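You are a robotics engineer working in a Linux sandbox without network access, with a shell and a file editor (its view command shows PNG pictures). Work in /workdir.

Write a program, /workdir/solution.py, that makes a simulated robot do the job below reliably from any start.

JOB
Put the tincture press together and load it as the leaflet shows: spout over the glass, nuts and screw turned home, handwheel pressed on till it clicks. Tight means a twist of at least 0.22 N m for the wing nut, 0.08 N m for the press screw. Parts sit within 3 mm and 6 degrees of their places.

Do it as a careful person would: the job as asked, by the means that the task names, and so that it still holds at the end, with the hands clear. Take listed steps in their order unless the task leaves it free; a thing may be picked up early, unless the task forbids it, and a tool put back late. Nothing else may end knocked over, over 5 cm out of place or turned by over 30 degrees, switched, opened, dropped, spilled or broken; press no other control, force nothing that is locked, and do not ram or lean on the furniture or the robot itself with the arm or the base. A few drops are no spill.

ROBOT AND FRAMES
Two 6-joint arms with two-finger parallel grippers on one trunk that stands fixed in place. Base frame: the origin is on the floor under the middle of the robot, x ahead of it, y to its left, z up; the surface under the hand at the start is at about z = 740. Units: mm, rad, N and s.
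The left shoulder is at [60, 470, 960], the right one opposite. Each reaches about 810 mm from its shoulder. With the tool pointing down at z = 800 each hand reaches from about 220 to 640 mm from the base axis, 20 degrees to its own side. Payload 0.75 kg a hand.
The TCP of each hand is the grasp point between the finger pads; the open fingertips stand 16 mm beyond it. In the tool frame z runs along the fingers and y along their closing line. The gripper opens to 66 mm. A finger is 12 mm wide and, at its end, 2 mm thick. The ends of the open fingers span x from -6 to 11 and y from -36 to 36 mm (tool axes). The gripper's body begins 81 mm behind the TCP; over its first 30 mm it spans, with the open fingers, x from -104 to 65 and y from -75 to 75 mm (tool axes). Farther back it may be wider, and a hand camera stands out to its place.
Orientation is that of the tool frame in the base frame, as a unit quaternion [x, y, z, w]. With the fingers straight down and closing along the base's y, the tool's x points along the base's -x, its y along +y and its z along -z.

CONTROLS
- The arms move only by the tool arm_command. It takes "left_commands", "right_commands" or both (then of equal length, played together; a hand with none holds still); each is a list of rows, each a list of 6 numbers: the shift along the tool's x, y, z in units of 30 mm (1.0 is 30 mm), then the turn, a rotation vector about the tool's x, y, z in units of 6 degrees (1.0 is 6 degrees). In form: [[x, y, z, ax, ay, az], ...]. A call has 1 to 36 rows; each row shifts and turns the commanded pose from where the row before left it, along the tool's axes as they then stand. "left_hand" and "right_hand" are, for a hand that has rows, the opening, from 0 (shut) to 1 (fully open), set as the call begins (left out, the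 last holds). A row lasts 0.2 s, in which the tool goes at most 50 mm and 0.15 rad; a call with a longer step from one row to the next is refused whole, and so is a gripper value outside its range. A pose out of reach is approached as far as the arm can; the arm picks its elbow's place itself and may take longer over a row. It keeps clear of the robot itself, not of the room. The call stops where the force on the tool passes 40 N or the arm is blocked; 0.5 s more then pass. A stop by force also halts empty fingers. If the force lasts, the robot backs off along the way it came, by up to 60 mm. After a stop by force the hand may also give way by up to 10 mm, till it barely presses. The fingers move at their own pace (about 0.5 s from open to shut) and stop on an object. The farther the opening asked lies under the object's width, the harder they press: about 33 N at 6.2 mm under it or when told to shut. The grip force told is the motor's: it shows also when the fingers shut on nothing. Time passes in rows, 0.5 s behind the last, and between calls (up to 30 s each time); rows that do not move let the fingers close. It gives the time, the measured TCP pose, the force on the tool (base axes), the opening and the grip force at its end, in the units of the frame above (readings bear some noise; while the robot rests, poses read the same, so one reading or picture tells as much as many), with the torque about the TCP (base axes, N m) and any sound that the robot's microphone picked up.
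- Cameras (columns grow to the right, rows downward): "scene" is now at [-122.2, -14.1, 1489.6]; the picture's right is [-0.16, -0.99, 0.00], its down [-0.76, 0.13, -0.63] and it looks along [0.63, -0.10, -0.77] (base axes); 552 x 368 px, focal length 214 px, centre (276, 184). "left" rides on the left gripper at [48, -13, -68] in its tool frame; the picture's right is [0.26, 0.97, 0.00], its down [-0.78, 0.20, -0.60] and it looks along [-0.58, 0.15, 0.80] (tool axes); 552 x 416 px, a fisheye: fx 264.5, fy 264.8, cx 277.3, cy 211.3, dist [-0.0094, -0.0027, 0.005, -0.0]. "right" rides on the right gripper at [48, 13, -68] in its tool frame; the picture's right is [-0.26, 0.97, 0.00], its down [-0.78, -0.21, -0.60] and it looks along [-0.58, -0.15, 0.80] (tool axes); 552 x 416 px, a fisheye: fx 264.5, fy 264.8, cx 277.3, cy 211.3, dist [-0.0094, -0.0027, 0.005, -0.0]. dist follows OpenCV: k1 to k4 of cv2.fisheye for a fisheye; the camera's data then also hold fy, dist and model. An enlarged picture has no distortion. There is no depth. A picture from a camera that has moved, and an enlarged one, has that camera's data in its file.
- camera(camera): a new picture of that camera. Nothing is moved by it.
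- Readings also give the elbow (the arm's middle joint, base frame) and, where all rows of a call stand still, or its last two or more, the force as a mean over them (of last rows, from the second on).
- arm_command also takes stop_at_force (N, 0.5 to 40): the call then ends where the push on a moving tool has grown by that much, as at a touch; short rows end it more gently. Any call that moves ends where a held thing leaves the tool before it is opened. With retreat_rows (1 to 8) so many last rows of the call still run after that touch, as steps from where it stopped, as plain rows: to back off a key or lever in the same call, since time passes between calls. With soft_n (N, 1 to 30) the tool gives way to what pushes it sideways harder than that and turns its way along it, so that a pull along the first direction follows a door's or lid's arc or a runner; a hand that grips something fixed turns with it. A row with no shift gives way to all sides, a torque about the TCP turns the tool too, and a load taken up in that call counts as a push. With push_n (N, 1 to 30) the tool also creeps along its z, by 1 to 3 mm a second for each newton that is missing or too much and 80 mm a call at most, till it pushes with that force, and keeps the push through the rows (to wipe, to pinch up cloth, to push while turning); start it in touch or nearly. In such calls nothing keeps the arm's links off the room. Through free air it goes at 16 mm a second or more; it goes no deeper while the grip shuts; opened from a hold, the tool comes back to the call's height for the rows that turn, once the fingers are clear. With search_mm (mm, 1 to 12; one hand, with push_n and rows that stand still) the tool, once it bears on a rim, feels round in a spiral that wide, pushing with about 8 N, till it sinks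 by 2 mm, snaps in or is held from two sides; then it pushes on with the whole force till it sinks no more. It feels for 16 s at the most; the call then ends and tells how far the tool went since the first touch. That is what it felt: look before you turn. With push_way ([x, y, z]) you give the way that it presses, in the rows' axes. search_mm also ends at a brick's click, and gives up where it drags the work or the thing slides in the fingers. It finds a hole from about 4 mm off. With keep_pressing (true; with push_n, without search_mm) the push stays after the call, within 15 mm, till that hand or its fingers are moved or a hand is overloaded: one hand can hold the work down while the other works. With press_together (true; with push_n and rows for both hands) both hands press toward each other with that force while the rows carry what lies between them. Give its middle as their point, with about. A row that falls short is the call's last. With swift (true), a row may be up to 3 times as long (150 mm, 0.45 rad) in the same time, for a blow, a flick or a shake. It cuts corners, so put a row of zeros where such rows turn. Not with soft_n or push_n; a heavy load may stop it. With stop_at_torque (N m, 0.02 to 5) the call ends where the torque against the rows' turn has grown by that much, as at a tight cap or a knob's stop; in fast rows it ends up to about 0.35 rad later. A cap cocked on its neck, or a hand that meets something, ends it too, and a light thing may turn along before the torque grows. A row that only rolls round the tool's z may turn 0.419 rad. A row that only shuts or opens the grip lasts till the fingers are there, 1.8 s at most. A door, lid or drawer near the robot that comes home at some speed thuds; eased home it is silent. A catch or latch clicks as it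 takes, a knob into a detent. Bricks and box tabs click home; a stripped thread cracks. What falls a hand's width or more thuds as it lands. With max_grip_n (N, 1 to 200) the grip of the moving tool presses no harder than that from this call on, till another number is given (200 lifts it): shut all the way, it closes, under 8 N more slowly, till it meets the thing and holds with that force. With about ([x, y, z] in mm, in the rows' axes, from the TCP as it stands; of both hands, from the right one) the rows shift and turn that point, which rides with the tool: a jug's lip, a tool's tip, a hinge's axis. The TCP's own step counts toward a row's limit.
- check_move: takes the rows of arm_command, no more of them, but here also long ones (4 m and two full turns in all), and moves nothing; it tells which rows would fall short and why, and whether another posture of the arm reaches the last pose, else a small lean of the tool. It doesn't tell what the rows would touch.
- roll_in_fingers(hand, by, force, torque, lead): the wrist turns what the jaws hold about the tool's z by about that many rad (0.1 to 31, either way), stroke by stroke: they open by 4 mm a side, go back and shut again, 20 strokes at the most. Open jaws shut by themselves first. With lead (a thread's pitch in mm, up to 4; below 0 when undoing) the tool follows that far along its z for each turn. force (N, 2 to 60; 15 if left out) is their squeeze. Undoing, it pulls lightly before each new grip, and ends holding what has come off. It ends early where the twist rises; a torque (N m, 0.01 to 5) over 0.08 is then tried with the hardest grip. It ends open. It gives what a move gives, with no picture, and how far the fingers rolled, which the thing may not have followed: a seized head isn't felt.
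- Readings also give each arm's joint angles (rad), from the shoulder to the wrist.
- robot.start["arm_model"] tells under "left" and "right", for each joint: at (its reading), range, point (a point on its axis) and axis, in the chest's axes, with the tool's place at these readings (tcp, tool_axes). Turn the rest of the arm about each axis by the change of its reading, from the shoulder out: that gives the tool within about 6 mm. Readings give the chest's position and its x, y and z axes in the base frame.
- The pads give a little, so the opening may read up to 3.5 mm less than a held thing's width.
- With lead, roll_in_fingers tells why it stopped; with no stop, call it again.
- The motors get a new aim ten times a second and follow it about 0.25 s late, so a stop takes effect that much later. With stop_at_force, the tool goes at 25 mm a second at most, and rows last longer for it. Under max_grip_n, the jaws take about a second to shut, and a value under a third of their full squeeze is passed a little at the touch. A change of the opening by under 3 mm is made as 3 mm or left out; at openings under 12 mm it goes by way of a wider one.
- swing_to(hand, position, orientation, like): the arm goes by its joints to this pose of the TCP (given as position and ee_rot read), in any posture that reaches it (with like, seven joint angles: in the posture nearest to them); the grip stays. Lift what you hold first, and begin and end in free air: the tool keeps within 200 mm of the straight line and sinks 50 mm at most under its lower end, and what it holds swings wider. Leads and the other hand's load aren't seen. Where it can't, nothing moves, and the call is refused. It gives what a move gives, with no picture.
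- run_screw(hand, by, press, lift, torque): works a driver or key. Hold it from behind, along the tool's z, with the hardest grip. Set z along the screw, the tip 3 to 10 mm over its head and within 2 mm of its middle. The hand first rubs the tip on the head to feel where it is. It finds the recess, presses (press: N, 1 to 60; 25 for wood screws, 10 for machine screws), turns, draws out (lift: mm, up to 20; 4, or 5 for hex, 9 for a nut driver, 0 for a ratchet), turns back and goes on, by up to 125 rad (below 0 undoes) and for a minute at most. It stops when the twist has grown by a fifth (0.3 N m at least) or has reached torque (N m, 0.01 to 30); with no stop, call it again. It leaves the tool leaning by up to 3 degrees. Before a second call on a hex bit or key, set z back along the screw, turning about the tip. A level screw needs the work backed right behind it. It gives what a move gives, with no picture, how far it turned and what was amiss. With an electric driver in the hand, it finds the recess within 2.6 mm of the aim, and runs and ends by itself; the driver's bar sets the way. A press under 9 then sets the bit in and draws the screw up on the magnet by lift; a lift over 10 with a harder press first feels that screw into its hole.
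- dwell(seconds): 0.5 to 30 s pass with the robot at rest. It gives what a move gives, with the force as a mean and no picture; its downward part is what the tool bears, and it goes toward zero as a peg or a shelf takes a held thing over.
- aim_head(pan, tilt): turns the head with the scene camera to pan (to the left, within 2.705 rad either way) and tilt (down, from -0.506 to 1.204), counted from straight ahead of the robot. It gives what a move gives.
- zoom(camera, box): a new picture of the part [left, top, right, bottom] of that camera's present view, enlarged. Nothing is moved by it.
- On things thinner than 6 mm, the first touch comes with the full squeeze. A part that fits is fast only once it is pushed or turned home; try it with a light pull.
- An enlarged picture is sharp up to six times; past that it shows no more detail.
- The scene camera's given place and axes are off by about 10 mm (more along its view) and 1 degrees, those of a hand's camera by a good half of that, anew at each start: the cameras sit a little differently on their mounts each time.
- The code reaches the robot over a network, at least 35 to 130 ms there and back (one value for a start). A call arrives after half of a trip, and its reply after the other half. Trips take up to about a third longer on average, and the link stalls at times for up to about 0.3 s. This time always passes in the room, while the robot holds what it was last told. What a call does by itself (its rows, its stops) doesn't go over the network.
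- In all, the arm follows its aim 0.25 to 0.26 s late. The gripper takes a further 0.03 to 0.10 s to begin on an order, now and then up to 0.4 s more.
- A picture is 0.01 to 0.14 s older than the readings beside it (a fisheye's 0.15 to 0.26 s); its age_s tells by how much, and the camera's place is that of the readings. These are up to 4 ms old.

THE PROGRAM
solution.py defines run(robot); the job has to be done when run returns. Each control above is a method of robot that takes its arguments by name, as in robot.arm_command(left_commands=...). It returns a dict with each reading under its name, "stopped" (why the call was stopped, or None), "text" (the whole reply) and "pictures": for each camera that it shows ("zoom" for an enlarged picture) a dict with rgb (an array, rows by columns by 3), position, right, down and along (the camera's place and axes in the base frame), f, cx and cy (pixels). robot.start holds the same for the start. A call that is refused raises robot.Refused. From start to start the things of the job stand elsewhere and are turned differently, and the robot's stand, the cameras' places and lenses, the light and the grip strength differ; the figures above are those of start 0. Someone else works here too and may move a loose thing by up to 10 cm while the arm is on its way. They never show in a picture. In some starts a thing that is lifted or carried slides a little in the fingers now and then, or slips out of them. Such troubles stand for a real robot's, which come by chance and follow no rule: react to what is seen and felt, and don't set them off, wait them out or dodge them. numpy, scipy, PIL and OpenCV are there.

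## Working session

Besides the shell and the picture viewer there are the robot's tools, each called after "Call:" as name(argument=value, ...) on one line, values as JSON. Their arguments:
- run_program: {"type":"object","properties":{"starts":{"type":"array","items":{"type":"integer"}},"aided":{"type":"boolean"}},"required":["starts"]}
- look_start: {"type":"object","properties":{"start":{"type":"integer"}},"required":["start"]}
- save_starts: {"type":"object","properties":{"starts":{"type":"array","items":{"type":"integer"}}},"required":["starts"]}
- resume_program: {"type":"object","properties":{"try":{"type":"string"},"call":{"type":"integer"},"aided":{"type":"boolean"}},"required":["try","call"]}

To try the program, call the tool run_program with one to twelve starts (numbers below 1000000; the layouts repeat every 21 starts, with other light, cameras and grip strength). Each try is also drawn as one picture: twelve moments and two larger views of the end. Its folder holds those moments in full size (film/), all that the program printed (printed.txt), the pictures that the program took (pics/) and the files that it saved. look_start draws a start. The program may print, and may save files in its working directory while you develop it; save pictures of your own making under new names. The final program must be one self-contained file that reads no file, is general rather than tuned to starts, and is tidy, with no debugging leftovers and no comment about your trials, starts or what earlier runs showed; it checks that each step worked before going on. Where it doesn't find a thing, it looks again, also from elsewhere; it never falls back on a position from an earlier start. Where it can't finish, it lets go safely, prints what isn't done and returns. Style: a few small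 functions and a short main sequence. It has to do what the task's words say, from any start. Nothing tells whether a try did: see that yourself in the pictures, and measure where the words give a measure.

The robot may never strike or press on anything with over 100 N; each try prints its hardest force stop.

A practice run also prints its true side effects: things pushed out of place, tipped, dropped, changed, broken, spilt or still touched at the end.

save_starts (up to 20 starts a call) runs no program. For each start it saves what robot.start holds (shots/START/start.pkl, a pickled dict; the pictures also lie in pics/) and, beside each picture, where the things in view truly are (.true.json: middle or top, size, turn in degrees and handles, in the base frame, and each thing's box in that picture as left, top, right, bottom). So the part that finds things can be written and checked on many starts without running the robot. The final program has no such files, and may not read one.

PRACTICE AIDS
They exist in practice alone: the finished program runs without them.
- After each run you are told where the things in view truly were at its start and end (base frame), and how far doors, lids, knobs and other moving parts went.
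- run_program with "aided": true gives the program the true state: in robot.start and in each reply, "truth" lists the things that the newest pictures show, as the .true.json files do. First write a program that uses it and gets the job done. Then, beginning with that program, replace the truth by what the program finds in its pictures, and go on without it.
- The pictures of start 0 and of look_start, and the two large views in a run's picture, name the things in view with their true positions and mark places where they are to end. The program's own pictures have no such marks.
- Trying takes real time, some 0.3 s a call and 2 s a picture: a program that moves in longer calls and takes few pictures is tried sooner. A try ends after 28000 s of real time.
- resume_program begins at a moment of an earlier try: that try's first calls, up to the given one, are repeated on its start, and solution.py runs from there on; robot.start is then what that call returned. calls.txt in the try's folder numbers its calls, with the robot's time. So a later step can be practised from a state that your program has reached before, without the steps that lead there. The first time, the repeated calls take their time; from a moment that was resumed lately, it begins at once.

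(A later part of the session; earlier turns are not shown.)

```bash
cd /workdir; cat src/6_room.py src/7_finding.py
```

```text
# ---------------------------------------------------------------- room to move

CELL, MAP_CORNER, MAP_SIZE = 2.0, np.array([-60, -840]), np.array([420, 840])
MAP_X, MAP_Y = np.indices(MAP_SIZE) * CELL + MAP_CORNER[:, None, None]
MARGINS = np.array([0, 2, 4, 6, 10, 14, 20, 30])
CROWDING = np.array([np.inf, 150, 30, 16, 9, 5, 2.5, 1, 0])      # the cost of keeping just so many margins


def cells(points):
    index = np.clip((points[..., :2] - MAP_CORNER) / CELL + 0.5, 0, MAP_SIZE - 1).astype(np.int32)
    return index[..., 0], index[..., 1]


def footprint(points):
    hull = cv2.convexHull(np.ascontiguousarray(np.transpose(cells(points)[::-1])))
    return cv2.fillConvexPoly(np.zeros(MAP_SIZE, np.uint8), hull, 1) > 0


def covered(solid, T):
    cover = footprint(place(T, solid.corners))
    return cover & ~footprint(place(T, solid.hollow.corners)) if solid.hollow and lean(T) < 0.3 else cover


def widen(image, radius):
    size = 2 * int(radius / CELL) + 1
    return cv2.dilate(image, cv2.getStructuringElement(cv2.MORPH_ELLIPSE, (size, size)))


def depth_inside(mask):
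    return cv2.distanceTransform(np.uint8(mask), cv2.DIST_L2, 5) * CELL


def lattice(xs, ys, zs, spacing=11):
    """Points all over the two z faces of a box."""
    return np.transpose(mesh(*(np.linspace(a, b, int((b - a) / spacing) + 2) for a, b in (xs, ys)), zs))


FINGER_POINTS = np.vstack([lattice((-2 - 0.35 * back, 10 + 0.3 * back), (0, 2 + 0.33 * back), [FINGERTIP - back])
                           for back in (0, 8, 18, 30, 44, 60)])
HAND_POINTS = np.vstack([lattice((-38, 30), (-77, 77), (-75, -102)), lattice((42, 66), (-28, 28), (-73, -95)),
                         lattice((-116, -45), (-25, 25), (-100, -142)), lattice((-35, 35), (-35, 35), (-150, -220), 24)])
FOREARM_POINTS = np.vstack([circle(42, z, n=8) for z in range(60, 320, 25)])


class Terrain:
    """The heights of what stands on the table, and of what may stand beyond the stretch that the parts lie on."""

    def __init__(self, things, beyond):
        from_shoulder = np.hypot(MAP_X - 60, abs(MAP_Y) - 470)
        height = TABLE + np.select([from_shoulder < 75, from_shoulder < 115, MAP_X < 180], [270, 110, 95], -4)
        height = height.astype(np.float32)
        for shape, T in things:
            for solid in shape.solids:
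                cover = covered(solid, T)
                height[cover] = np.maximum(height[cover], place(T, solid.corners)[:, 2].max())
        self.levels = np.stack([widen(height, margin) for margin in MARGINS], -1).astype(np.int16)
        self.unknown = TABLE + np.select([beyond < 70, abs(MAP_Y) > 585, MAP_X > 260], [-8, 900, 275], -8)
        self.free = depth_inside((beyond < 20) & (height < TABLE))

    def crowding(self, arm, q, opening, load=np.zeros((0, 3)), drop=0):
        """For each set of joint angles, a cost that grows as the arm and its load come near to things."""
        costs, opening = [np.zeros(0)], np.broadcast_to(opening, len(q))
        for first in range(0, len(q), 300):
            some = slice(first, first + 300)
            tools, fingers = arm.forward(q[some]), FINGER_POINTS + opening[some, None, None] * [0, 0.5, 0]
            body = np.hstack([place(tools, HAND_POINTS), place(arm.elbow(q[some]), FOREARM_POINTS)]) - [0, 0, 6]
            points = np.hstack([body, place(tools, fingers), place(tools, fingers * [1, -1, 1]), place(tools, load)])
            spots, z = cells(points), points[..., 2] - drop
            kept = np.all(z[..., None] > self.levels[spots] - 0.5, 1).sum(1)
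            costs.append(CROWDING[kept] + 0.5 * np.sum(z < self.unknown[spots], 1))
        return np.concatenate(costs)

    def route(self, arm, goal, load=np.zeros((0, 3))):
        """Joint angles that lift the tool, swing it over what is in the way and lower it onto the goal."""
        ends, best = (arm.planned, goal), (np.inf, None)
        lowest = max(T[2, 3] for T in ends)
        for level in np.arange(lowest, max(TABLE + 480, lowest + 1), 20):
            up, down = (arm.inverse(pose(z=np.linspace(0, level - T[2, 3], 12)) @ T) for T in ends)
            up, down = arm.within_limits(up, arm.plan), arm.within_limits(down, down[0])
            across = np.linspace(up[-1], down[-1], int(abs(up[-1] - down[-1]).max() / 0.04) + 2)
            cost = (min(self.crowding(arm, across, arm.gap, load, 18).max(), 200) + 0.06 * (level - TABLE)
                    + 0.3 * min(self.crowding(arm, np.vstack([up[2:], down[2:]]), arm.gap, load).max(), 200))
            if cost < best[0]:
                best = cost, np.vstack([up, across, down[::-1]])
            if best[0] < 0.06 * (level + 20 - TABLE):
                break
        return best[1]

# ---------------------------------------------------------------- finding things by their colour

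# Logarithms of redness, yellowness and brightness against the table's wood, and the spread of the last.
COLOURS = {"wood": (0, 0, 0, 0.5), "bright": (-0.24, -0.25, 0.85, 0.45), "clear": (-0.2, -0.18, 0.55, 0.7),
           "dark": (-0.21, -0.25, -0.95, 0.45), "herb": (-0.17, 0.02, 0.85, 0.4), "pine": (-0.06, 0.1, 0.6, 0.35),
           "blue": (-0.45, -0.45, 0.5, 0.5), "green": (-0.62, 0.03, 0.45, 0.5), "red": (0.72, -0.13, -0.25, 0.5)}
WORKTOP = (MAP_X > 170) & (MAP_X < 720) & (abs(MAP_Y) < 780)


def likeness(view, colours):
    """For each of the colours, how much each pixel looks like it."""
    tones = np.log(cv2.GaussianBlur(view.rgb, (0, 0), 0.7) + 0.03) @ np.float32([[1, 0, 0], [-1, 1, 1], [0, -1, 0]])
    tones -= np.percentile(tones[::4, ::4], 88, (0, 1))
    for _ in range(3):
        wood = np.exp(-100 * (tones[..., 0] ** 2 + tones[..., 1] ** 2))
        tones -= np.tensordot(wood, tones) / wood.sum()
    tones[..., 2] -= cv2.blur(wood * tones[..., 2], (101, 101)) / (cv2.blur(wood, (101, 101)) + 0.01)
    for *middle, spread in map(COLOURS.get, colours):
        yield np.exp(-0.5 * (tones - middle) ** 2 @ np.array([0.07 + 0.2 * norm(middle[:2])] * 2 + [spread]) ** -2)


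def unhidden(view, things):
    """The pixels that neither the fingers nor the known things cover."""
    mask = cv2.circle(np.zeros(view.size[::-1], np.float32), view.centre.astype(int).tolist(), 258, 1, -1)
    bodies = [place(view.tool @ pose(y=side * view.gap / 2), finger.corners) for side, finger in zip((-1, 1), FINGERS)]
    bodies = [(body[:, None] + body).reshape(-1, 3) / 2 for body in bodies]
    for body in bodies + [place(T, solid.corners) for shape, T in things for solid in shape.solids]:
        cv2.fillConvexPoly(mask, cv2.convexHull(view.project(place(inv(view.pose), body)).astype(np.int32)), 0)
    return cv2.erode(mask, np.ones((5, 5)))


def from_above(views, colour, height, things=()):
    """Maps, at a height over the table, of where the views show a colour and where they show wood."""
    total = np.zeros((*MAP_SIZE, 3), np.float32) + [0, 0.005, 0.05]
    for view in views:
        X = place(inv(view.pose), np.dstack([MAP_X, MAP_Y, np.full(MAP_SIZE, TABLE + height)]))
        mask, pixels = unhidden(view, things), view.project(X)
        layers = np.dstack([*likeness(view, (colour, "wood")), mask]) * mask[..., None]
        total += sample(layers, pixels) * (view.shows(pixels) * (400 / norm(X, axis=2)) ** 4)[..., None]
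    for known, T in things:
        total[widen(np.uint8(footprint(place(T, known.corners))), 5) > 0] = 0, 0.8, 1
    return np.float32(total[..., 0] / total[..., 2]), np.float32(total[..., 1] / total[..., 2])


def table_top(views, corners):
    """A map of the distance inside the edge of the table that the corners lie on."""
    wood = cv2.morphologyEx(np.uint8(from_above(views, "wood", 0)[1] > 0.5), cv2.MORPH_OPEN, np.ones((9, 9)))
    patches = cv2.connectedComponents(wood)[1]
    table = np.isin(patches, patches[footprint(corners)]) & (wood > 0)
    top = footprint(np.c_[MAP_X[table], MAP_Y[table]])
    return depth_inside(top) - depth_inside(~top)


def herb_share(view, T):
    """How much of the bundle's top at T shows the colour of herbs."""
    points = np.vstack([circle(r, BUNDLE.height, n=r) for r in (8, 14, 19)])
    X = place(inv(view.pose) @ T, points)
    greenness = np.log(view.smooth(2)) @ np.float32([-2, 4, -2])
    herb = sample(greenness, view.project(X)[None])[0] > np.percentile(greenness, 30) + 0.14
    seen = view.arm.clear(view, X, view.gap)
    return np.sum(seen & herb) / max(seen.sum(), 10)


def bare_on_top(view, T):
    """Whether the crossbar at T shows green where, if it lay right side up, its brass bushing would be."""
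    body = place(T, BAR.solids[0].corners)
    top = pose(*body[:, :2].mean(0), body[:, 2].max(), heading(T))
    points = np.transpose(mesh((-10.5, -9, 9, 10.5), (-4, 0, 4), [0]))
    red, green, _ = sample(view.rgb, view.project(place(inv(view.pose) @ top, points))[None])[0].T
    return np.mean(green > 1.1 * red) > 0.85


def stencils(shape, T):
    """Filters for the shape's face less its border, and for the table round it."""
    T, reach = pose(*MAP_CORNER + 200) @ T, int((shape.radius + 28) / CELL)
    crop = lambda mask: np.float32(mask[100 - reach:101 + reach, 100 - reach:101 + reach])
    face = crop(np.any([covered(solid, T) for solid in shape.solids if place(T, solid.corners)[:, 2].max() > shape.face - 12], 0))
    whole = crop(np.any([footprint(place(T, solid.corners)) for solid in shape.solids], 0))
    border, ring = widen(face, 10) - widen(face, 2), widen(whole, 26) - widen(whole, 8)
    face *= 1 + 3 * widen(1 - face, 8)
    return face / face.sum() - border / border.sum(), ring / ring.sum()


def guesses(views, shape, things, odds=WORKTOP, count=1):
    """The likeliest poses of a shape on the table. A search for several also heeds whatever is not wood."""
    colour, wood = from_above(views, shape.colour, shape.face, things)
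    colour += 0.2 * (count > 1) * (1 - wood)
    yaws = around(max(int(shape.radius / 1.6), 16))
    turned = np.concatenate([pose(yaw=yaws if lean(rest) else shape.yaws(10 / shape.radius)) @ rest for rest in shape.rests])
    merits, which = np.zeros(MAP_SIZE), np.zeros(MAP_SIZE, int)
    for k, (face, ring) in enumerate(stencils(shape, T) for T in turned):
        merit = cv2.filter2D(colour, -1, face) * cv2.filter2D(wood, -1, ring) * odds
        merits, which = np.maximum(merits, merit), np.where(merit > merits, k, which)
    for _ in range(count):
        best = np.unravel_index(merits.argmax(), MAP_SIZE)
        if merits[best] > 0.03:
            yield pose(MAP_X[best], MAP_Y[best], TABLE) @ turned[which[best]]
        merits *= np.hypot(MAP_X - MAP_X[best], MAP_Y - MAP_Y[best]) > shape.radius + 10


def rivals(shape, T):
    """The poses that a rough look cannot tell from T."""
    middle, low = shape.middle(T), place(T, shape.corners)[:, 2].max() < TABLE + 45
    if shape is NUT and low:
        return np.concatenate([pose(*middle[:2, 3], TABLE, around(12)) @ rest for rest in NUT.rests])
    if shape in (BAR, BAR.fallen) and low:
        return pose(*middle[:2, 3], TABLE, heading(T) + np.array([0, 0, 0, PI])) @ [np.eye(4), ON_BACK, ON_SIDE, ON_SIDE]
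    if shape is SCREW.fallen:
        return np.concatenate([middle @ pose(yaw=yaw) @ inv(middle) @ T @ pose(yaw=around(6)[:3]) for yaw in (0, PI)])
    return T @ pose(yaw=shape.yaws(PI / 8)) if shape in (NUT, SCREW) else [T]
```

```bash
cd /workdir; cat src/8_bench.py
```

```text
# ---------------------------------------------------------------- the bench

@dataclass(eq=False)
class Part:
    kind: Shape
    seat: np.ndarray = None     # its place in the base's frame
    entry: float = 0            # how far above the seat it first meets what takes it
    drop: float = 0             # how far above the seat the fingers must let it go
    pitch: float = 0            # of its thread
    twist: float = 0            # at which it is tight, in N m
    pose: np.ndarray = None     # where in the room it was last
    lost: bool = True           # not known to lie there any more
    mounted: bool = False
    not_at: list = field(default_factory=list)      # where it has been looked for in vain

    @property
    def shape(self):
        toppled = self.kind.fallen and self.pose is not None and lean(self.pose) > 0.5
        return self.kind.fallen if toppled else self.kind

    @property
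    def corners(self):
        return place(self.pose, self.shape.corners)

    @property
    def seats(self):
        """The seat, turned in each of the ways that the part may go onto it."""
        return self.seat @ pose(yaw=around(24 if self.pitch else self.shape.turns or 24))


class Bench:
    """The arms and all that is known about the table."""

    def __init__(self, robot):
        self.arms = [Arm(robot, name) for name in ("left", "right")]
        self.base, self.holder = Part(BASE), Part(HOLDER)
        self.parts = [Part(GLASS, pose(0, GLASS_Y, 8), 3), Part(PAN, pose(0, AXIS_Y, 56), 4),
                      Part(DISC, pose(0, AXIS_Y, 60), 10), Part(SLEEVE, pose(0, AXIS_Y, 60), 10),
                      Part(BUNDLE, pose(0, AXIS_Y, 70), 55, 42), Part(PLATE, pose(0, AXIS_Y, 110), 15),
                      Part(BAR, pose(0, AXIS_Y, 175), 34),
                      *(Part(NUT, pose(x, AXIS_Y, 191), 18, 8, 1.25, 0.22) for x in POSTS),
                      Part(SCREW, pose(0, AXIS_Y, 138), 59, 15, 3, 0.08), Part(WHEEL, pose(0, AXIS_Y, 240), 8, 3)]
        self.bar, self.screw, self.wheel = self.parts[6], self.parts[9], self.parts[10]
        self.everything = [self.base, self.holder] + self.parts
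        self.beyond = np.full(MAP_SIZE, np.inf)     # the distance from the stretch of table that the parts lie on
        self.inside = np.zeros(MAP_SIZE)            # the distance inside the table's edge
        self.sightings, self.bases, self.hold = [], [], None
        self.holder_shift = np.zeros(2)

    @property
    def corners(self):
        return np.vstack([part.corners for part in self.everything if not part.lost])

    def things(self, *without):
        return [(part.shape, part.pose) for part in self.everything if not part.lost and part not in without]

    def put(self, part, T):
        """Note where a part is; what is mounted on the base goes with the base."""
        for other in self.parts:
            if other.mounted and part is self.base:
                other.pose = T @ inv(part.pose) @ other.pose
        part.pose, part.lost = T, False

    def terrain(self, *without):
        """A lost part is still steered clear of where it last was."""
        without += (self.hold.part,) if self.hold else ()
        return Terrain([(part.shape, part.pose) for part in self.everything
                        if part.pose is not None and part not in without], self.beyond)

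    def mark_out(self):
        """Note the stretch of table that the things lie on, short of the leaflet behind."""
        low, high = self.corners.min(0), self.corners.max(0)
        stretch = footprint(np.vstack([self.corners, rectangle(0, min(high[0], 520), low[1], high[1], 0)]))
        self.beyond = depth_inside(~stretch | (self.inside < 25))

    def shun(self):
        """Remember that something went wrong in the arms' present postures."""
        for arm in self.arms:
            arm.misses.append(arm.planned)

    def from_shoulders(self, points):
        return norm(points[..., None, :2] - [arm.shoulder[:2] for arm in self.arms], axis=-1)

    def travel(self, arm, goal):
        """Take the tool to a pose in free air; the other arm makes way first."""
        for other in self.arms:
            if other is not arm:
                self.park(other)
        self.swing(arm, goal)

    def swing(self, arm, goal):
        load = self.hold.load if self.hold and self.hold.arm is arm else np.zeros((0, 3))
        arm.fly(arm.rows(self.terrain().route(arm, goal, load), 40))
        arm.learn(0.6)

    def park(self, arm):
        home = pose(285, -470 * arm.side, 1080, 0, PI)
        if norm(arm.tool[:3, 3] - home[:3, 3]) > 30:
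            self.swing(arm, home)

    def vantages(self, arm, point, far, steep, count=3000):
        """Joint angles, with their costs, from which the camera sees a point from the given range of distances."""
        def draw(low, high):
            return RANDOM.uniform(low, high, count)

        cameras = (pose(*point, draw(-PI, PI), PI - steep * np.sqrt(draw(0, 1))) @ pose(z=-draw(*far), yaw=draw(-PI, PI))
                   @ pose(pitch=draw(-0.2, 0.2), roll=draw(-0.45, -0.05)))
        q = arm.inverse(cameras @ inv(arm.camera))
        q = q[arm.allows(q, 0.05)][:600]
        tools = arm.forward(q) if len(q) else np.zeros((0, 4, 4))
        return q, (self.terrain().crowding(arm, q, WIDEST, drop=15) + 20 * np.maximum(PI - lean(tools) - 0.9, 0)
                   + arm.misgivings(tools))

    def go_over(self, point, far, steep, arms):
        """Bring one of the cameras to where it looks down on a point; gives its arm."""
        options = []
        for arm in arms:
            q, costs = self.vantages(arm, point, far, steep)
            if len(q):
                cameras = arm.forward(q) @ arm.camera
                costs += (norm(cameras[:, :3, 3] - point, axis=1) / 2 + norm(cameras[:, :2, 3] - point[:2], axis=1)
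                          + 20 * abs(q - arm.joints).max(1) + 400 * cameras[:, 2, 2]) / 20
                options.append((costs.min(), arm, q[costs.argmin()]))
        cost, arm, q = min(options, key=lambda option: option[0], default=(np.inf, None, None))
        if not np.isfinite(cost):
            raise Setback("no camera can get a view there")
        self.travel(arm, arm.forward(q))
        return arm

    def survey_views(self):
        return [self.go_over(np.array([x, -arm.side * y, TABLE]), (340, 460), 0.6, [arm]).look()
                for arm in self.arms for x, y in ((300, 480), (520, 420), (560, 120), (300, 130))]

    def views_round(self, T):
        """Two wide views, from different sides, of the table under a pose."""
        middle = np.r_[np.clip(T[:2, 3], (260, -600), (560, 600)), TABLE]
        return [self.go_over(middle + [0, y, 0], (320, 460), 0.7, self.arms).look() for y in (-70, 70)]

    def find_fingers(self, views):
        """Fix each camera's place on its hand by where it sees the open fingers."""
        for arm in self.arms:
            seen = [inv(view.pose) @ fit(view, OPEN_FINGERS, view.tool, [6, 4, 7, 0, 0, 0], axes=view.tool)[0]
                    for view in views if view.arm is arm]
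            arm.fingers_seen = np.median(seen, 0)
            arm.mount_error[:3] = -(arm.mount @ arm.fingers_seen)[:3, 3]

    def sight_base(self, count):
        """Look at the base from postures that differ widely, and calibrate the arms on it."""
        def fit_all(T, doubt):
            return [fit(view, BASE, T, doubt * np.array([18, 18, 12, 0.035, 0.035, 0.05]), self.things(self.base),
                        windows=(3, 3, 2, 1.5, 1, 1, 1)) for view in views]

        views, bases = [], self.bases + [self.base.pose]
        for arm in self.arms:
            used = [view.read for view, _, _ in self.sightings if view.arm is arm] + [arm.read]
            q, costs = self.vantages(arm, self.base.pose[:3, 3] + [0, 0, 80], (260, 480), 1.0, 6000)
            far = norm(arm.forward(q)[:, :3, 3] - self.base.pose[:3, 3], axis=1)
            for _ in range(count):
                novelty = norm((q[:, None] - used) * [1, 1, 1, 1.5, 1.5, 0.5], axis=2).min(1)
                used.append(q[np.argmax(novelty - far / 300 - costs / 5)])
                self.travel(arm, arm.forward(used[-1]))
                views.append(arm.look(BASE, self.base.pose))
        if not self.bases:
            bases[-1] = max(bases[-1], bases[-1] @ ABOUT_FACE, key=lambda T: sum(support for _, support in fit_all(T, 1.4)))
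        for doubt in (0.3,) if self.bases else (1.4, 1, 0.4):
            fits = fit_all(bases[-1], doubt)
            found = [(view, inv(view.pose) @ T, len(self.bases)) for view, (T, support) in zip(views, fits) if support > 0.65]
            note("sight", np.array([support for _, support in fits]) * 100)
            if len(found) < count:
                raise Setback("the base could not be measured")
            calibrate(self.arms, self.sightings + found, bases)
        self.sightings, self.bases = self.sightings + found, bases
        self.put(self.base, bases[-1])


def measure(bench, view, part, starts, doubt):
    """Fit a part to a view from each of the starting poses and note the best; gives how far the part has moved."""
    def plausible(T):
        if part is bench.bar and len(starts) > 1:
            return lean(T) < 0.5 or bare_on_top(view, T)
        return all(norm((T - at)[:3, 3]) > 18 for other, at in others if other is shape)

    shape, whole, windows = part.shape, [part], (2, 1.5, 1, 0.6, 0.6)
    if part is bench.base:
        shape, whole = (FRAME, [part, bench.bar]) if bench.bar.mounted else (BASE, whole)
        windows = (3, 2, 1.5, 1, 1)
    others = bench.things(*whole) + ([(bench.hold.shape, bench.hold.pose)] if bench.hold else [])
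    fits = [fit(view, shape, T, [*doubt[:5], max(doubt[5], 0.2 * (lean(T) > 0.5))], others, windows=windows) for T in starts]
    T, support = max(((T, support * plausible(T)) for T, support in fits), key=lambda found: found[1])
    if shape is BUNDLE:
        T = part.pose if part.mounted else T    # the sleeve hides its outline, and leaves it no other place
        support = herb_share(view, T)
    note("measure", part.shape.name, view.arm.name, "%.2f" % support, untwist(inv(part.pose) @ T) * DEG, np.sort([f[1] * 100 for f in fits])[::-1][1:6] if len(fits) > 1 else "")
    if shape is NUT and abs(lean(T) - PI / 2) < 0.27:
        T = min(NUT.middle(T) @ pose(z=-8.5) @ ROLLED, key=lambda rest: apart(rest, T))
    shift = apart(T, part.pose)
    needed = shape.support
    if shift < 4 and len(starts) == 1:
        needed -= 0.1
    elif shape is NUT:      # so small that it finds some edges anywhere
        needed = 0.62 if lean(T) > 0.5 else 0.55 if len(starts) > 1 else needed
    if support < needed:
        part.lost = True
        raise Setback(f"the {part.shape.name} is not where it was")
    bench.put(part, T)
    return shift


def locate(bench, arm, part, turned=False):
    """Measure a part's pose from where the hand is, also if it may have turned or tipped."""
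    doubt = [4, 4, 3, 0.008, 0.008, 0.02] if part is bench.base else [6, 6, 4, 0.015, 0.015, 0]
    starts = rivals(part.shape, part.pose) if turned else [part.pose]
    return measure(bench, arm.look(part.shape, part.pose), part, starts, doubt)


def inspect(bench, part, guess):
    """Go and see whether a part lies at about the guessed pose."""
    bench.put(part, guess)
    try:
        arm = bench.go_over(part.shape.middle(guess)[:3, 3], (170 + part.shape.height, 450), 0.8, bench.arms)
        if part.mounted:
            locate(bench, arm, bench.base)
        view = arm.look(part.shape, part.pose)
        measure(bench, view, part, rivals(part.shape, part.pose), [7, 7, 3, 0.008, 0.008, 0.06 * (part.shape.turns > 0)])
        measure(bench, view, part, [part.pose], [2, 2, 2, 0.01, 0.01, 0])
    except Setback:
        part.lost = True
        bench.shun()
    return not part.lost


def odds_for(bench, part):
    """A map of how likely a lost part is to lie at each place."""
    odds = WORKTOP * np.where((bench.beyond < 120) & (bench.inside > 12), 1, 0.25)
    for T in part.not_at:
        odds[np.hypot(MAP_X - T[0, 3], MAP_Y - T[1, 3]) < 25] *= 0.7
    return odds


def places_to_look(bench, part):
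    """Where a lost part may be: at its last place, on a seat that it fell onto, near by, or anywhere on the table."""
    last = part.pose
    yield from [last] * (3 if part.mounted else 1)
    if part in bench.parts and not part.mounted and norm((bench.base.pose @ part.seat - last)[:2, 3]) < 15:
        part.mounted = True
        yield bench.base.pose @ pose(z=part.drop * (part.shape is not BUNDLE)) @ part.seat
    part.mounted, shape = False, part.kind
    if part is bench.screw:
        find(bench, bench.holder)
        yield bench.holder.pose @ pose(z=8)
        shape = SCREW.fallen
    yield from guesses(bench.views_round(last), shape, bench.things(part), odds_for(bench, part), 2)
    yield from guesses(bench.survey_views(), shape, bench.things(part), odds_for(bench, part), 4)


def find(bench, part):
    last = part.pose
    for guess in places_to_look(bench, part):
        if part is bench.base and np.cos(heading(inv(last) @ guess)) < 0:
            guess = guess @ ABOUT_FACE
        if inspect(bench, part, guess):
            return part.not_at.clear()
        part.not_at.append(guess)
    part.pose = last
    raise Setback(f"the {part.shape.name} cannot be found")


def find_lost(bench):
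    for part in bench.everything:
        if part.lost:
            find(bench, part)


def survey(bench):
    """Look the table over, calibrate the arms on the base and find every part."""
    views = bench.survey_views()
    bench.find_fingers(views)
    clearest_first = [BASE, BAR, WHEEL, HOLDER, SCREW, PAN, SLEEVE, DISC, BUNDLE, PLATE, NUT, GLASS]
    for part in sorted(bench.everything, key=lambda part: clearest_first.index(part.shape)):
        if part is bench.screw:
            bench.put(part, bench.holder.pose @ pose(z=8))
            continue
        guess = next(guesses(views, part.shape, bench.things(part)), None)
        if guess is None:
            raise Setback(f"the {part.shape.name} is not in view")
        bench.put(part, guess)
        if part is bench.base:
            bench.sight_base(5)
    for part in sorted(bench.everything[1:], key=lambda part: -part.pose[1, 3]):
        inspect(bench, part, part.pose)
    bench.inside = table_top(views, bench.corners)
    bench.mark_out()
    with suppress(Setback):
        find_lost(bench)
        bench.mark_out()
```

```bash
cd /workdir; cat src/9_handling.py src/9r_clearing.py
```

```text
# ---------------------------------------------------------------- picking and placing

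HOVER, RELAY = 45, 25      # the height to look from; the cost of setting a part down on the way
IN_HAND = np.array([2.5, 0.7, 2.5, 0.025, 0.06, 0.02])


def efforts(arm, grasps, places, terrain, rise=HOVER + 5):
    """The cost of holding a part at each of the places by each of the grasps; infinite where the arm cannot."""
    tools = places[:, None] @ np.array([grasp.tool for grasp in grasps])
    openings = np.broadcast_to([grasp.opening for grasp in grasps], tools.shape[:2])
    tilt, costs = PI - lean(tools), np.full(tools.shape[:2], np.inf)
    q, above = arm.inverse(tools), arm.inverse(pose(z=rise) @ tools)
    able = (tilt < 0.95) & arm.allows(q, 0.07) & arm.allows(above, 0.03) & (abs(q - above).max(-1) < 1)
    costs[able] = (12 * tilt[able] + 25 * np.maximum(1.0 - above[able, 2], 0) + 20 * np.maximum(0.65 - q[able, 4], 0)
                   + 4 * ~arm.allows(q[able], 0.18) + arm.misgivings(tools[able])
                   + terrain.crowding(arm, q[able], openings[able]))
    hidden = np.maximum(-arm.side * inv(np.array([grasp.tool for grasp in grasps]))[:, 1, 3], 0)     # behind a finger
    costs += np.minimum(hidden / 7, 7) + [grasp.risk if grasp.firm else 8 for grasp in grasps]
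    slant = lean(places)[:, None]
    return costs + np.where(slant < 1, 30 * slant**2, 150 * abs(tools[..., 2, 1]))


def free_spots(shape, room, count):
    """Poses on the table in which a shape can be set down, by a map of the room that there is round each place."""
    x, y = (RANDOM.permutation(np.argwhere(room > 30))[:20 * count] * CELL + MAP_CORNER).T
    spots = pose(x, y, TABLE, RANDOM.uniform(-PI, PI, len(x))) @ RANDOM.choice(shape.rests + shape.leans, len(x))
    return spots[room[cells(place(spots, shape.cloud))].min(1) > 20][:count]


def plan_carry(bench, part, goals, firm, later=0, limit=np.inf):
    """The first carry on the cheapest way to one of the goals, each of which may cost something later.

    Gives the arm, the grasp, the place and whether that is a goal.
    """
    shape, terrain = part.shape, bench.terrain(part)
    shared = np.hypot(MAP_X - 60, abs(MAP_Y) + 470) < 720
    near = np.hypot(MAP_X - part.pose[0, 3], MAP_Y - part.pose[1, 3]) < 200
    places = np.concatenate([[part.pose], goals])
    costs = np.array([efforts(arm, shape.grasps, places, terrain) for arm in bench.arms])
    costs[:, 1:, [firm and not grasp.firm for grasp in shape.grasps]] = np.inf
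    for relays in range(3):
        is_goal = np.arange(1, len(places)) <= len(goals)
        to_go = np.full(len(is_goal), np.inf)
        to_go[is_goal] = later
        for _ in range(3):
            holding = (costs[:, 1:] + to_go[:, None]).min(1, keepdims=True)
            to_go = np.where(is_goal, to_go, (costs[:, 1:] + holding).min((0, 2)) + RELAY)
        far = norm((places[1:] - part.pose)[:, :3, 3], axis=1)
        total = costs[:, :1] + costs[:, 1:] + to_go[:, None] + np.outer(far, [grasp.toll for grasp in shape.grasps])
        if total.min() - np.min(later) < (35, 100, np.inf)[relays] or relays == 2 or shape is SCREW:
            break
        count = 14000 * 3**relays // len(shape.grasps)
        spots = np.concatenate([free_spots(shape, terrain.free * zone, count // n) for zone, n in ((shared, 1), (near, 2))])
        places = np.concatenate([places, spots])
        costs = np.hstack([costs, [efforts(arm, shape.grasps, spots, terrain) for arm in bench.arms]])
    if total.min() >= limit:
        raise OutOfReach(f"no hand can take the {shape.name} there")
    a, n, g = np.unravel_index(total.argmin(), total.shape)
    note("plan", shape.name, bench.arms[a].name, part.pose[:2, 3], "goal" if is_goal[n] else "", places[n + 1][:3, 3], "cost %.0f+%.0f+%.0f" % (costs[a, 0, g], costs[a, n + 1, g], to_go[n]), "tilt %.2f" % (PI - lean(part.pose @ shape.grasps[g].tool)))
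    return bench.arms[a], shape.grasps[g], places[n + 1], is_goal[n]


class Hold:
    """A part in a hand."""

    def __init__(self, arm, part, grasp):
        self.arm, self.part, self.grasp, self.shape, self.origin = arm, part, grasp, part.shape, part.pose
        found = inv(arm.tool) @ part.pose
        self.in_tool = pose(y=-(found @ grasp.tool)[1, 3]) @ found      # the fingers centre it

    @property
    def pose(self):
        return self.arm.tool @ self.in_tool

    @property
    def load(self):
        return place(self.in_tool, self.shape.cloud)

    def see(self):
        """Measure how the part sits between the fingers; whether it was found there."""
        view, pads = self.arm.look(self.shape, self.pose), self.arm.tool @ pose(z=8)
        rigid = self.shape is not BUNDLE    # the bundle hangs upright, and its outline is too rough to tell more
        T, support = fit(view, self.shape, self.pose, IN_HAND * np.repeat([1, rigid], 3), axes=pads)
        to_beat = support + 0.1 * (support > 0.55)
        for swing in (0, -0.3, 0.3, -0.6, 0.6) if rigid and support < 0.8 else ():
            other, share = fit(view, self.shape, pads @ pose(pitch=swing) @ inv(pads) @ self.pose, 3 * IN_HAND, axes=pads)
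            merit = share - norm(((inv(other) - inv(self.pose)) @ pads)[:3, 3]) / 100
            if merit > to_beat:
                T, support, to_beat = other, share, merit
        note("hand", self.shape.name, "%.2f" % support, "gap", self.arm.gap, untwist(inv(view.tool) @ T @ self.grasp.tool) * DEG)
        if support >= self.shape.support - 0.1:
            self.in_tool = inv(view.tool) @ T
        return support >= self.shape.support - 0.1 or not rigid

    def efforts(self, places, terrain):
        return efforts(self.arm, [Grasp(inv(self.in_tool), self.grasp.width, self.grasp.opening)], places, terrain)[:, 0]

    def check(self, bench, goal):
        """Make sure that the part is held, and not so askew that the hand cannot take it to the goal."""
        if not (-6 < self.arm.gap - self.grasp.width < 3 and self.see()):
            raise Setback(f"the {self.shape.name} is not in the hand as it should be")
        if apart(self.in_tool @ self.grasp.tool, np.eye(4)) > 9 and self.efforts(goal[None], bench.terrain())[0] > 60:
            raise Setback(f"the {self.shape.name} has slid in the hand")


def approach(bench, arm, part, grasp):
    """Bring the open fingers round a part, aiming by the camera. They do not follow the roll of a lying nut."""
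    def aim():
        return part.shape.middle(part.pose) @ from_middle if rolls else part.pose @ grasp.tool

    rolls = part.shape is NUT and lean(part.pose) > 1
    from_middle = inv(part.shape.middle(part.pose)) @ part.pose @ grasp.tool
    if abs(arm.gap - grasp.opening) > 3:
        arm.grip(grasp.opening)
    bench.travel(arm, pose(z=HOVER) @ aim())
    locate(bench, arm, part)
    for _ in range(3):
        tips = place(aim(), FINGER_POINTS)[:, 2].min()
        arm.settle(pose(z=np.clip(part.corners[:, 2].max() + 6 - tips, 10, HOVER)) @ aim(), 1.3)
        if locate(bench, arm, part) < 1.5:
            break
    arm.glide(aim())
    note("at", untwist(inv(aim()) @ arm.tool) * DEG, arm.force)
    if arm.stopped or arm.tool[2, 3] - arm.planned[2, 3] + arm.force[2] > 15:
        raise Setback(f"the fingers did not get round the {part.shape.name}")


def pick(bench, arm, part, grasp):
    approach(bench, arm, part, grasp)
    for _ in range(3):
        arm.grip(0, grasp.squeeze)
        if arm.gap < grasp.width + 3:
            break
        arm.glide(pose(z=1.5) @ arm.planned)    # a gentle grip does not shut while the fingertips rub on the table
    bench.hold, part.lost, part.mounted = Hold(arm, part, grasp), True, False
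    arm.glide(pose(z=HOVER) @ arm.planned, 10)


def release(arm, opening, rise=HOVER):
    """Take the strain off the arm, open the fingers and lift them."""
    arm.glide(arm.tool)
    arm.grip(opening)
    arm.glide(pose(z=rise) @ arm.planned)


def let_go(bench):
    hold, bench.hold = bench.hold, None
    bench.put(hold.part, hold.pose)
    release(hold.arm, hold.grasp.opening)


def lower(hold, goal, entry, drop=0):
    """Take the tool down to a goal in stages, feeling for the way in where the part stands on an edge."""
    def height():
        return arm.tool[2, 3] - goal[2, 3]

    arm, meant, in_vain = hold.arm, goal[:2, 3], 0
    for _ in range(int(entry - drop) // 10 + 3):
        depth = max(height() - 11, drop - 2.5)
        arm.glide(pose(z=depth) @ goal, 5)
        reached = height()
        note("depth", depth.__round__(1), (arm.tool - goal)[:3, 3], arm.force)
        if reached > max(depth + 3.5, drop + 2.6) and hold.shape is not BUNDLE:
            arm.push(6, search_mm=5)
            note("search", (arm.tool - goal)[:3, 3], arm.force, arm.reply["text"].split("first touch")[-1][:22])
            in_vain += height() > max(reached - 3, drop + 4.5)
            goal = pose(*np.clip((arm.tool - goal)[:2, 3], -3.5, 3.5)) @ goal
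        if norm(arm.tool[:2, 3] - meant) > 8 or in_vain == 2:
            break
        if height() < drop + 4.5 and depth < drop:
            return
    raise Setback(f"the {hold.shape.name} does not go down")


def set_down(bench, spot):
    """Stand the held part on the table, or the screw in its holder."""
    hold, entry = bench.hold, 32 * (bench.hold.shape is SCREW)
    bench.travel(hold.arm, pose(z=entry + 25) @ spot @ inv(hold.in_tool))
    hold.see()
    if entry:
        with suppress(Setback):
            locate(bench, hold.arm, bench.holder)
            spot = pose(*(bench.holder.pose - spot)[:2, 3]) @ spot
    hold.arm.settle(pose(z=entry + 10) @ spot @ inv(hold.in_tool), 1.5)
    if entry:
        lower(hold, spot @ inv(hold.in_tool), entry)
    else:
        hold.arm.glide(pose(z=-3.5) @ spot @ inv(hold.in_tool), 5)
    let_go(bench)
    hold.part.pose = pose(*(hold.part.pose - spot)[:2, 3]) @ spot
    locate(bench, hold.arm, hold.part, turned=hold.part is not bench.bar)


def put_aside(bench):
    """Set down what is held, at a place that suits the way it now sits in the fingers."""
    hold, terrain = bench.hold, bench.terrain()
    spots = np.concatenate([[hold.origin], free_spots(hold.shape, terrain.free, 1500 * (hold.shape is not SCREW))])
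    costs = hold.efforts(spots, terrain) + norm((spots - hold.origin)[:, :3, 3], axis=1) / 30 + 10 * (lean(spots) > 1)
    set_down(bench, spots[costs.argmin()])


def fetch(bench, part, goals, firm, later=0, limit=np.inf):
    """Get the part into a hand that can hold it at one of the goals; gives that goal."""
    for relays in range(6):
        arm, grasp, spot, is_goal = plan_carry(bench, part, goals, firm, later, np.inf if relays else limit)
        pick(bench, arm, part, grasp)
        bench.hold.check(bench, spot)
        if is_goal:
            return spot
        set_down(bench, spot)
    raise Setback(f"the {part.shape.name} does not get to its place")


def align(bench, seat, height):
    """Hold the part just over its seat, by what the camera shows of both; gives the tool's pose at the seat."""
    def over(z):
        return bench.base.pose @ pose(z=z) @ seat @ inv(hold.in_tool)

    hold = bench.hold
    bench.travel(hold.arm, over(height + 14))
    for turn in range(4):
        hold.check(bench, bench.base.pose @ pose(z=hold.part.drop) @ seat)
        locate(bench, hold.arm, bench.base)
        note("off", untwist(inv(bench.base.pose @ pose(z=height) @ seat) @ hold.pose) * DEG)
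        if turn and apart(hold.arm.tool, over(height)) < 1.3:
            break
        hold.arm.settle(over(height))
    return over(0)


def sits(bench, part, slack=0):
    """Whether the part is on its seat, or at most `slack` above it."""
    off = inv(bench.base.pose @ part.seat) @ part.pose
    turns = 0 if part.pitch else part.shape.turns
    turn = abs(np.angle(np.exp(1j * heading(off) * turns))) / max(turns, 1)
    errors = np.array([norm(place(off, np.array([[0, 0, part.shape.height / 2]]))[0, :2]), max(off[2, 3] - slack, -off[2, 3] - 4), lean(off), turn])
    note("SITS", part.shape.name, errors * [1, 1, 57.3, 57.3], off[2, 3].round(1))
    return np.all(errors < np.array([3.5, 2.7, min(2.2 / part.shape.radius, 0.09), 0.065]))


def seated(bench, part, slack=0):
    """Like `sits`, but a part on the press that seems to be off is measured again from elsewhere."""
    if part.mounted and not sits(bench, part, slack):
        bench.shun()
        find(bench, part)
    return sits(bench, part, slack)


def put_on(bench, part):
    """Take a part to the press and lower it onto its seat."""
    make_room(bench, part, [], bench.base.pose)
    goal = fetch(bench, part, bench.base.pose @ pose(z=part.drop) @ part.seats, True)
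    arm, seat = bench.hold.arm, pose(z=-part.drop) @ inv(bench.base.pose) @ goal
    checkpoint(bench, part.shape.name + " held")
    lower(bench.hold, align(bench, seat, part.entry + 4), part.entry, part.drop)
    let_go(bench)
    part.pose, part.mounted = bench.base.pose @ seat if part.shape is BUNDLE else part.pose, True
    locate(bench, arm, bench.base)
    locate(bench, arm, part)


# ---------------------------------------------------------------- making room

def ease(bench, shape, T, terrain):
    """The cost of the easiest grasp of a shape at T."""
    return min(efforts(arm, shape.grasps, T[None], terrain).min() for arm in bench.arms)


def outlook(bench, part, press, places=None):
    """The cost of taking a part, from where it lies or from each of the places, straight to the press at a pose."""
    before = bench.parts[:bench.parts.index(part)]
    things = [(BASE, press)] + [(other.shape, press @ other.seat) for other in before]
    things += [(other.shape, other.pose) for other in (bench.holder, bench.screw) if other not in before + [part]]
    terrain, firm = Terrain(things, bench.beyond), [grasp for grasp in part.shape.grasps if grasp.firm]
    costs = np.min([efforts(arm, firm, part.pose[None] if places is None else places, terrain)
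                    + efforts(arm, firm, press @ pose(z=part.drop) @ part.seats, terrain).min(0) for arm in bench.arms], (0, 2))
    return costs[0] if places is None else costs


def drag(bench, arm, part, grasp, shift, safe=lambda ahead: True):
    """Slide a part over the table. The arm gives under the load, so its aim leads by what it has fallen behind."""
    approach(bench, arm, part, grasp)
    arm.grip(0)
    note("post", arm.gap)
    start, way = arm.tool[:2, 3], unit(shift)
    for _ in range(int(norm(shift) / 20) + 6):
        gone = (arm.tool[:2, 3] - start) @ way
        ahead = start + way * min(gone + 24, norm(shift)) - arm.tool[:2, 3]
        note("pull", gone.round(), "off", np.cross([*way, 0], [*(arm.tool[:2, 3] - start), 0])[2].round(), (arm.tool - arm.planned)[:3, 3], arm.force)
        if not safe(ahead) or gone > norm(shift) - 4 or arm.stopped:
            break
        arm.glide(pose(*ahead) @ arm.planned, 8)
    note("slid", gone.round(), "of", norm(shift).round(), arm.gap, arm.force, (arm.tool - arm.planned)[:3, 3], arm.reply["stopped"])
    arm.stalls += bool(arm.stopped)
    release(arm, grasp.opening)


def set_aside(bench, part, keep_off, press, staying=np.inf):
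    """Move a part, if that can be done and pays, to a free place from which it will be easy to take to the press."""
    room = Terrain(bench.things(part) + keep_off, bench.beyond).free - 8
    spots = free_spots(part.shape, room, 30000 // len(part.shape.grasps))
    spots = spots[lean(spots) < 1]
    if len(spots):
        later = np.minimum(outlook(bench, part, press, pose(*spots[:, :2, 3].T, TABLE, heading(spots))), 100)
        better = later + RELAY < staying
        with suppress(OutOfReach):
            if better.any():
                set_down(bench, fetch(bench, part, spots[better], False, later[better], staying + 40))


def shift_holder(bench, part, keep_off):
    """Draw the holder aside by its screw, no farther than it may end from its place, to let a hand get at a part."""
    holder, screw = bench.holder, bench.screw
    others = bench.things(part, holder, screw)
    room = Terrain(bench.things(holder, screw) + keep_off, bench.beyond).free

    def cost(move):
        beside = [(HOLDER, move @ holder.pose), (SCREW, move @ screw.pose)]
        return (ease(bench, part.shape, part.pose, Terrain(others + beside, bench.beyond))
                + ease(bench, SCREW, move @ screw.pose, Terrain(others + beside[:1], bench.beyond))
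                + 10 * max(8 - room[cells(place(move @ holder.pose, HOLDER.cloud))].min(), 0))

    far, way = mesh((20, 36), around(12))
    move = min(pose(*-bench.holder_shift) @ pose(far * np.cos(way), far * np.sin(way)), key=cost)
    note("plan holder", move[:2, 3], cost(move), cost(np.eye(4)))
    if cost(move) < cost(np.eye(4)) - 10:
        arm, grasp, end, _ = plan_carry(bench, screw, [move @ screw.pose], True)
        drag(bench, arm, screw, grasp, move[:2, 3])
        bench.put(screw, end)
        bench.holder_shift += move[:2, 3]
        bench.put(holder, move @ holder.pose)
        locate(bench, arm, holder)
        locate(bench, arm, screw)


def draw_near(bench, bar):
    """Slide and turn the crossbar by its bushing, which is too low to carry it by, till a hand can take it across."""
    terrain, pinches = bench.terrain(bar), grasps(0, 24, ANY_WAY, 16.3, 24, 40, (0.2, 0.35, 0.5, 0.65))
    far, way, turn = mesh((0, 20, 45, 80, 120), around(16), (0, -0.25, 0.25, -0.5, 0.5, -0.75, 0.75))
    moves = np.array([far * np.cos(way), far * np.sin(way), 0 * far, turn])
    paths = bar.pose @ pose(*moves[..., None] * np.linspace(0, 1, 5))
    room = Terrain(bench.things(bar), bench.beyond - 55).free[cells(place(paths, BAR.cloud))].min(-1)
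    later = np.min([efforts(arm, BAR.grasps, paths[:, -1], terrain) for arm in bench.arms], (0, 2))
    later = np.where(room.min(1) >= min(room[0, 0], 10), later + far / 20 + 8 * abs(turn), np.inf)
    best = np.r_[0, np.argsort(later)[:80]]
    costs = np.max([[efforts(arm, pinches, stage, terrain) for arm in bench.arms] for stage in paths[best].swapaxes(0, 1)], 0)
    costs = costs / 2 + later[best, None]
    a, n, g = np.unravel_index(costs.argmin(), costs.shape)
    arm, end = bench.arms[a], paths[best[n], -1]
    note("plan draw", arm.name, bar.pose[:2, 3], end[:2, 3], "turn %.2f cost %.0f later %.0f now %.0f" % (turn[best[n]], costs.min(), later[best[n]], later[0]))
    if costs.min() < later[0]:
        approach(bench, arm, bar, pinches[g])
        arm.grip(0)
        arm.glide(pose(z=2) @ end @ pinches[g].tool, 6)
        bench.put(bar, end)
        release(arm, pinches[g].opening)
        locate(bench, arm, bar)


def empty_pan(bench, pan, keep_off, press):
    """Take out whatever has come to lie in the pan."""
    for other in bench.parts:
        if other is not pan and norm((other.pose - pan.pose)[:2, 3]) < 46:
            other.pose = pose(z=pan.pose[2, 3] + 3 - other.corners[:, 2].min()) @ other.pose
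            set_aside(bench, other, keep_off, press)


def make_room(bench, part, keep_off, press):
    """Move the one thing, if there is one, that keeps the hands from a part; the crossbar may just lie too far."""
    def without(other=None):
        gone = (other, bench.holder) if other is bench.screw and part is not other else (other,)
        return ease(bench, part.shape, part.pose, bench.terrain(part, *gone))

    if part.shape is PAN and not part.mounted:
        empty_pan(bench, part, keep_off, press)
    if without() > 30 and not part.mounted:
        blocker = min((other for other in bench.parts if not other.mounted), key=without)
        if without(blocker) < without() - 12 and blocker is bench.screw:
            shift_holder(bench, part, keep_off)
        elif without(blocker) < without() - 12:
            set_aside(bench, blocker, keep_off + [(FRAME, part.shape.middle(part.pose))], press)
        if part.shape is BAR and without() > 40:
            draw_near(bench, part)
```

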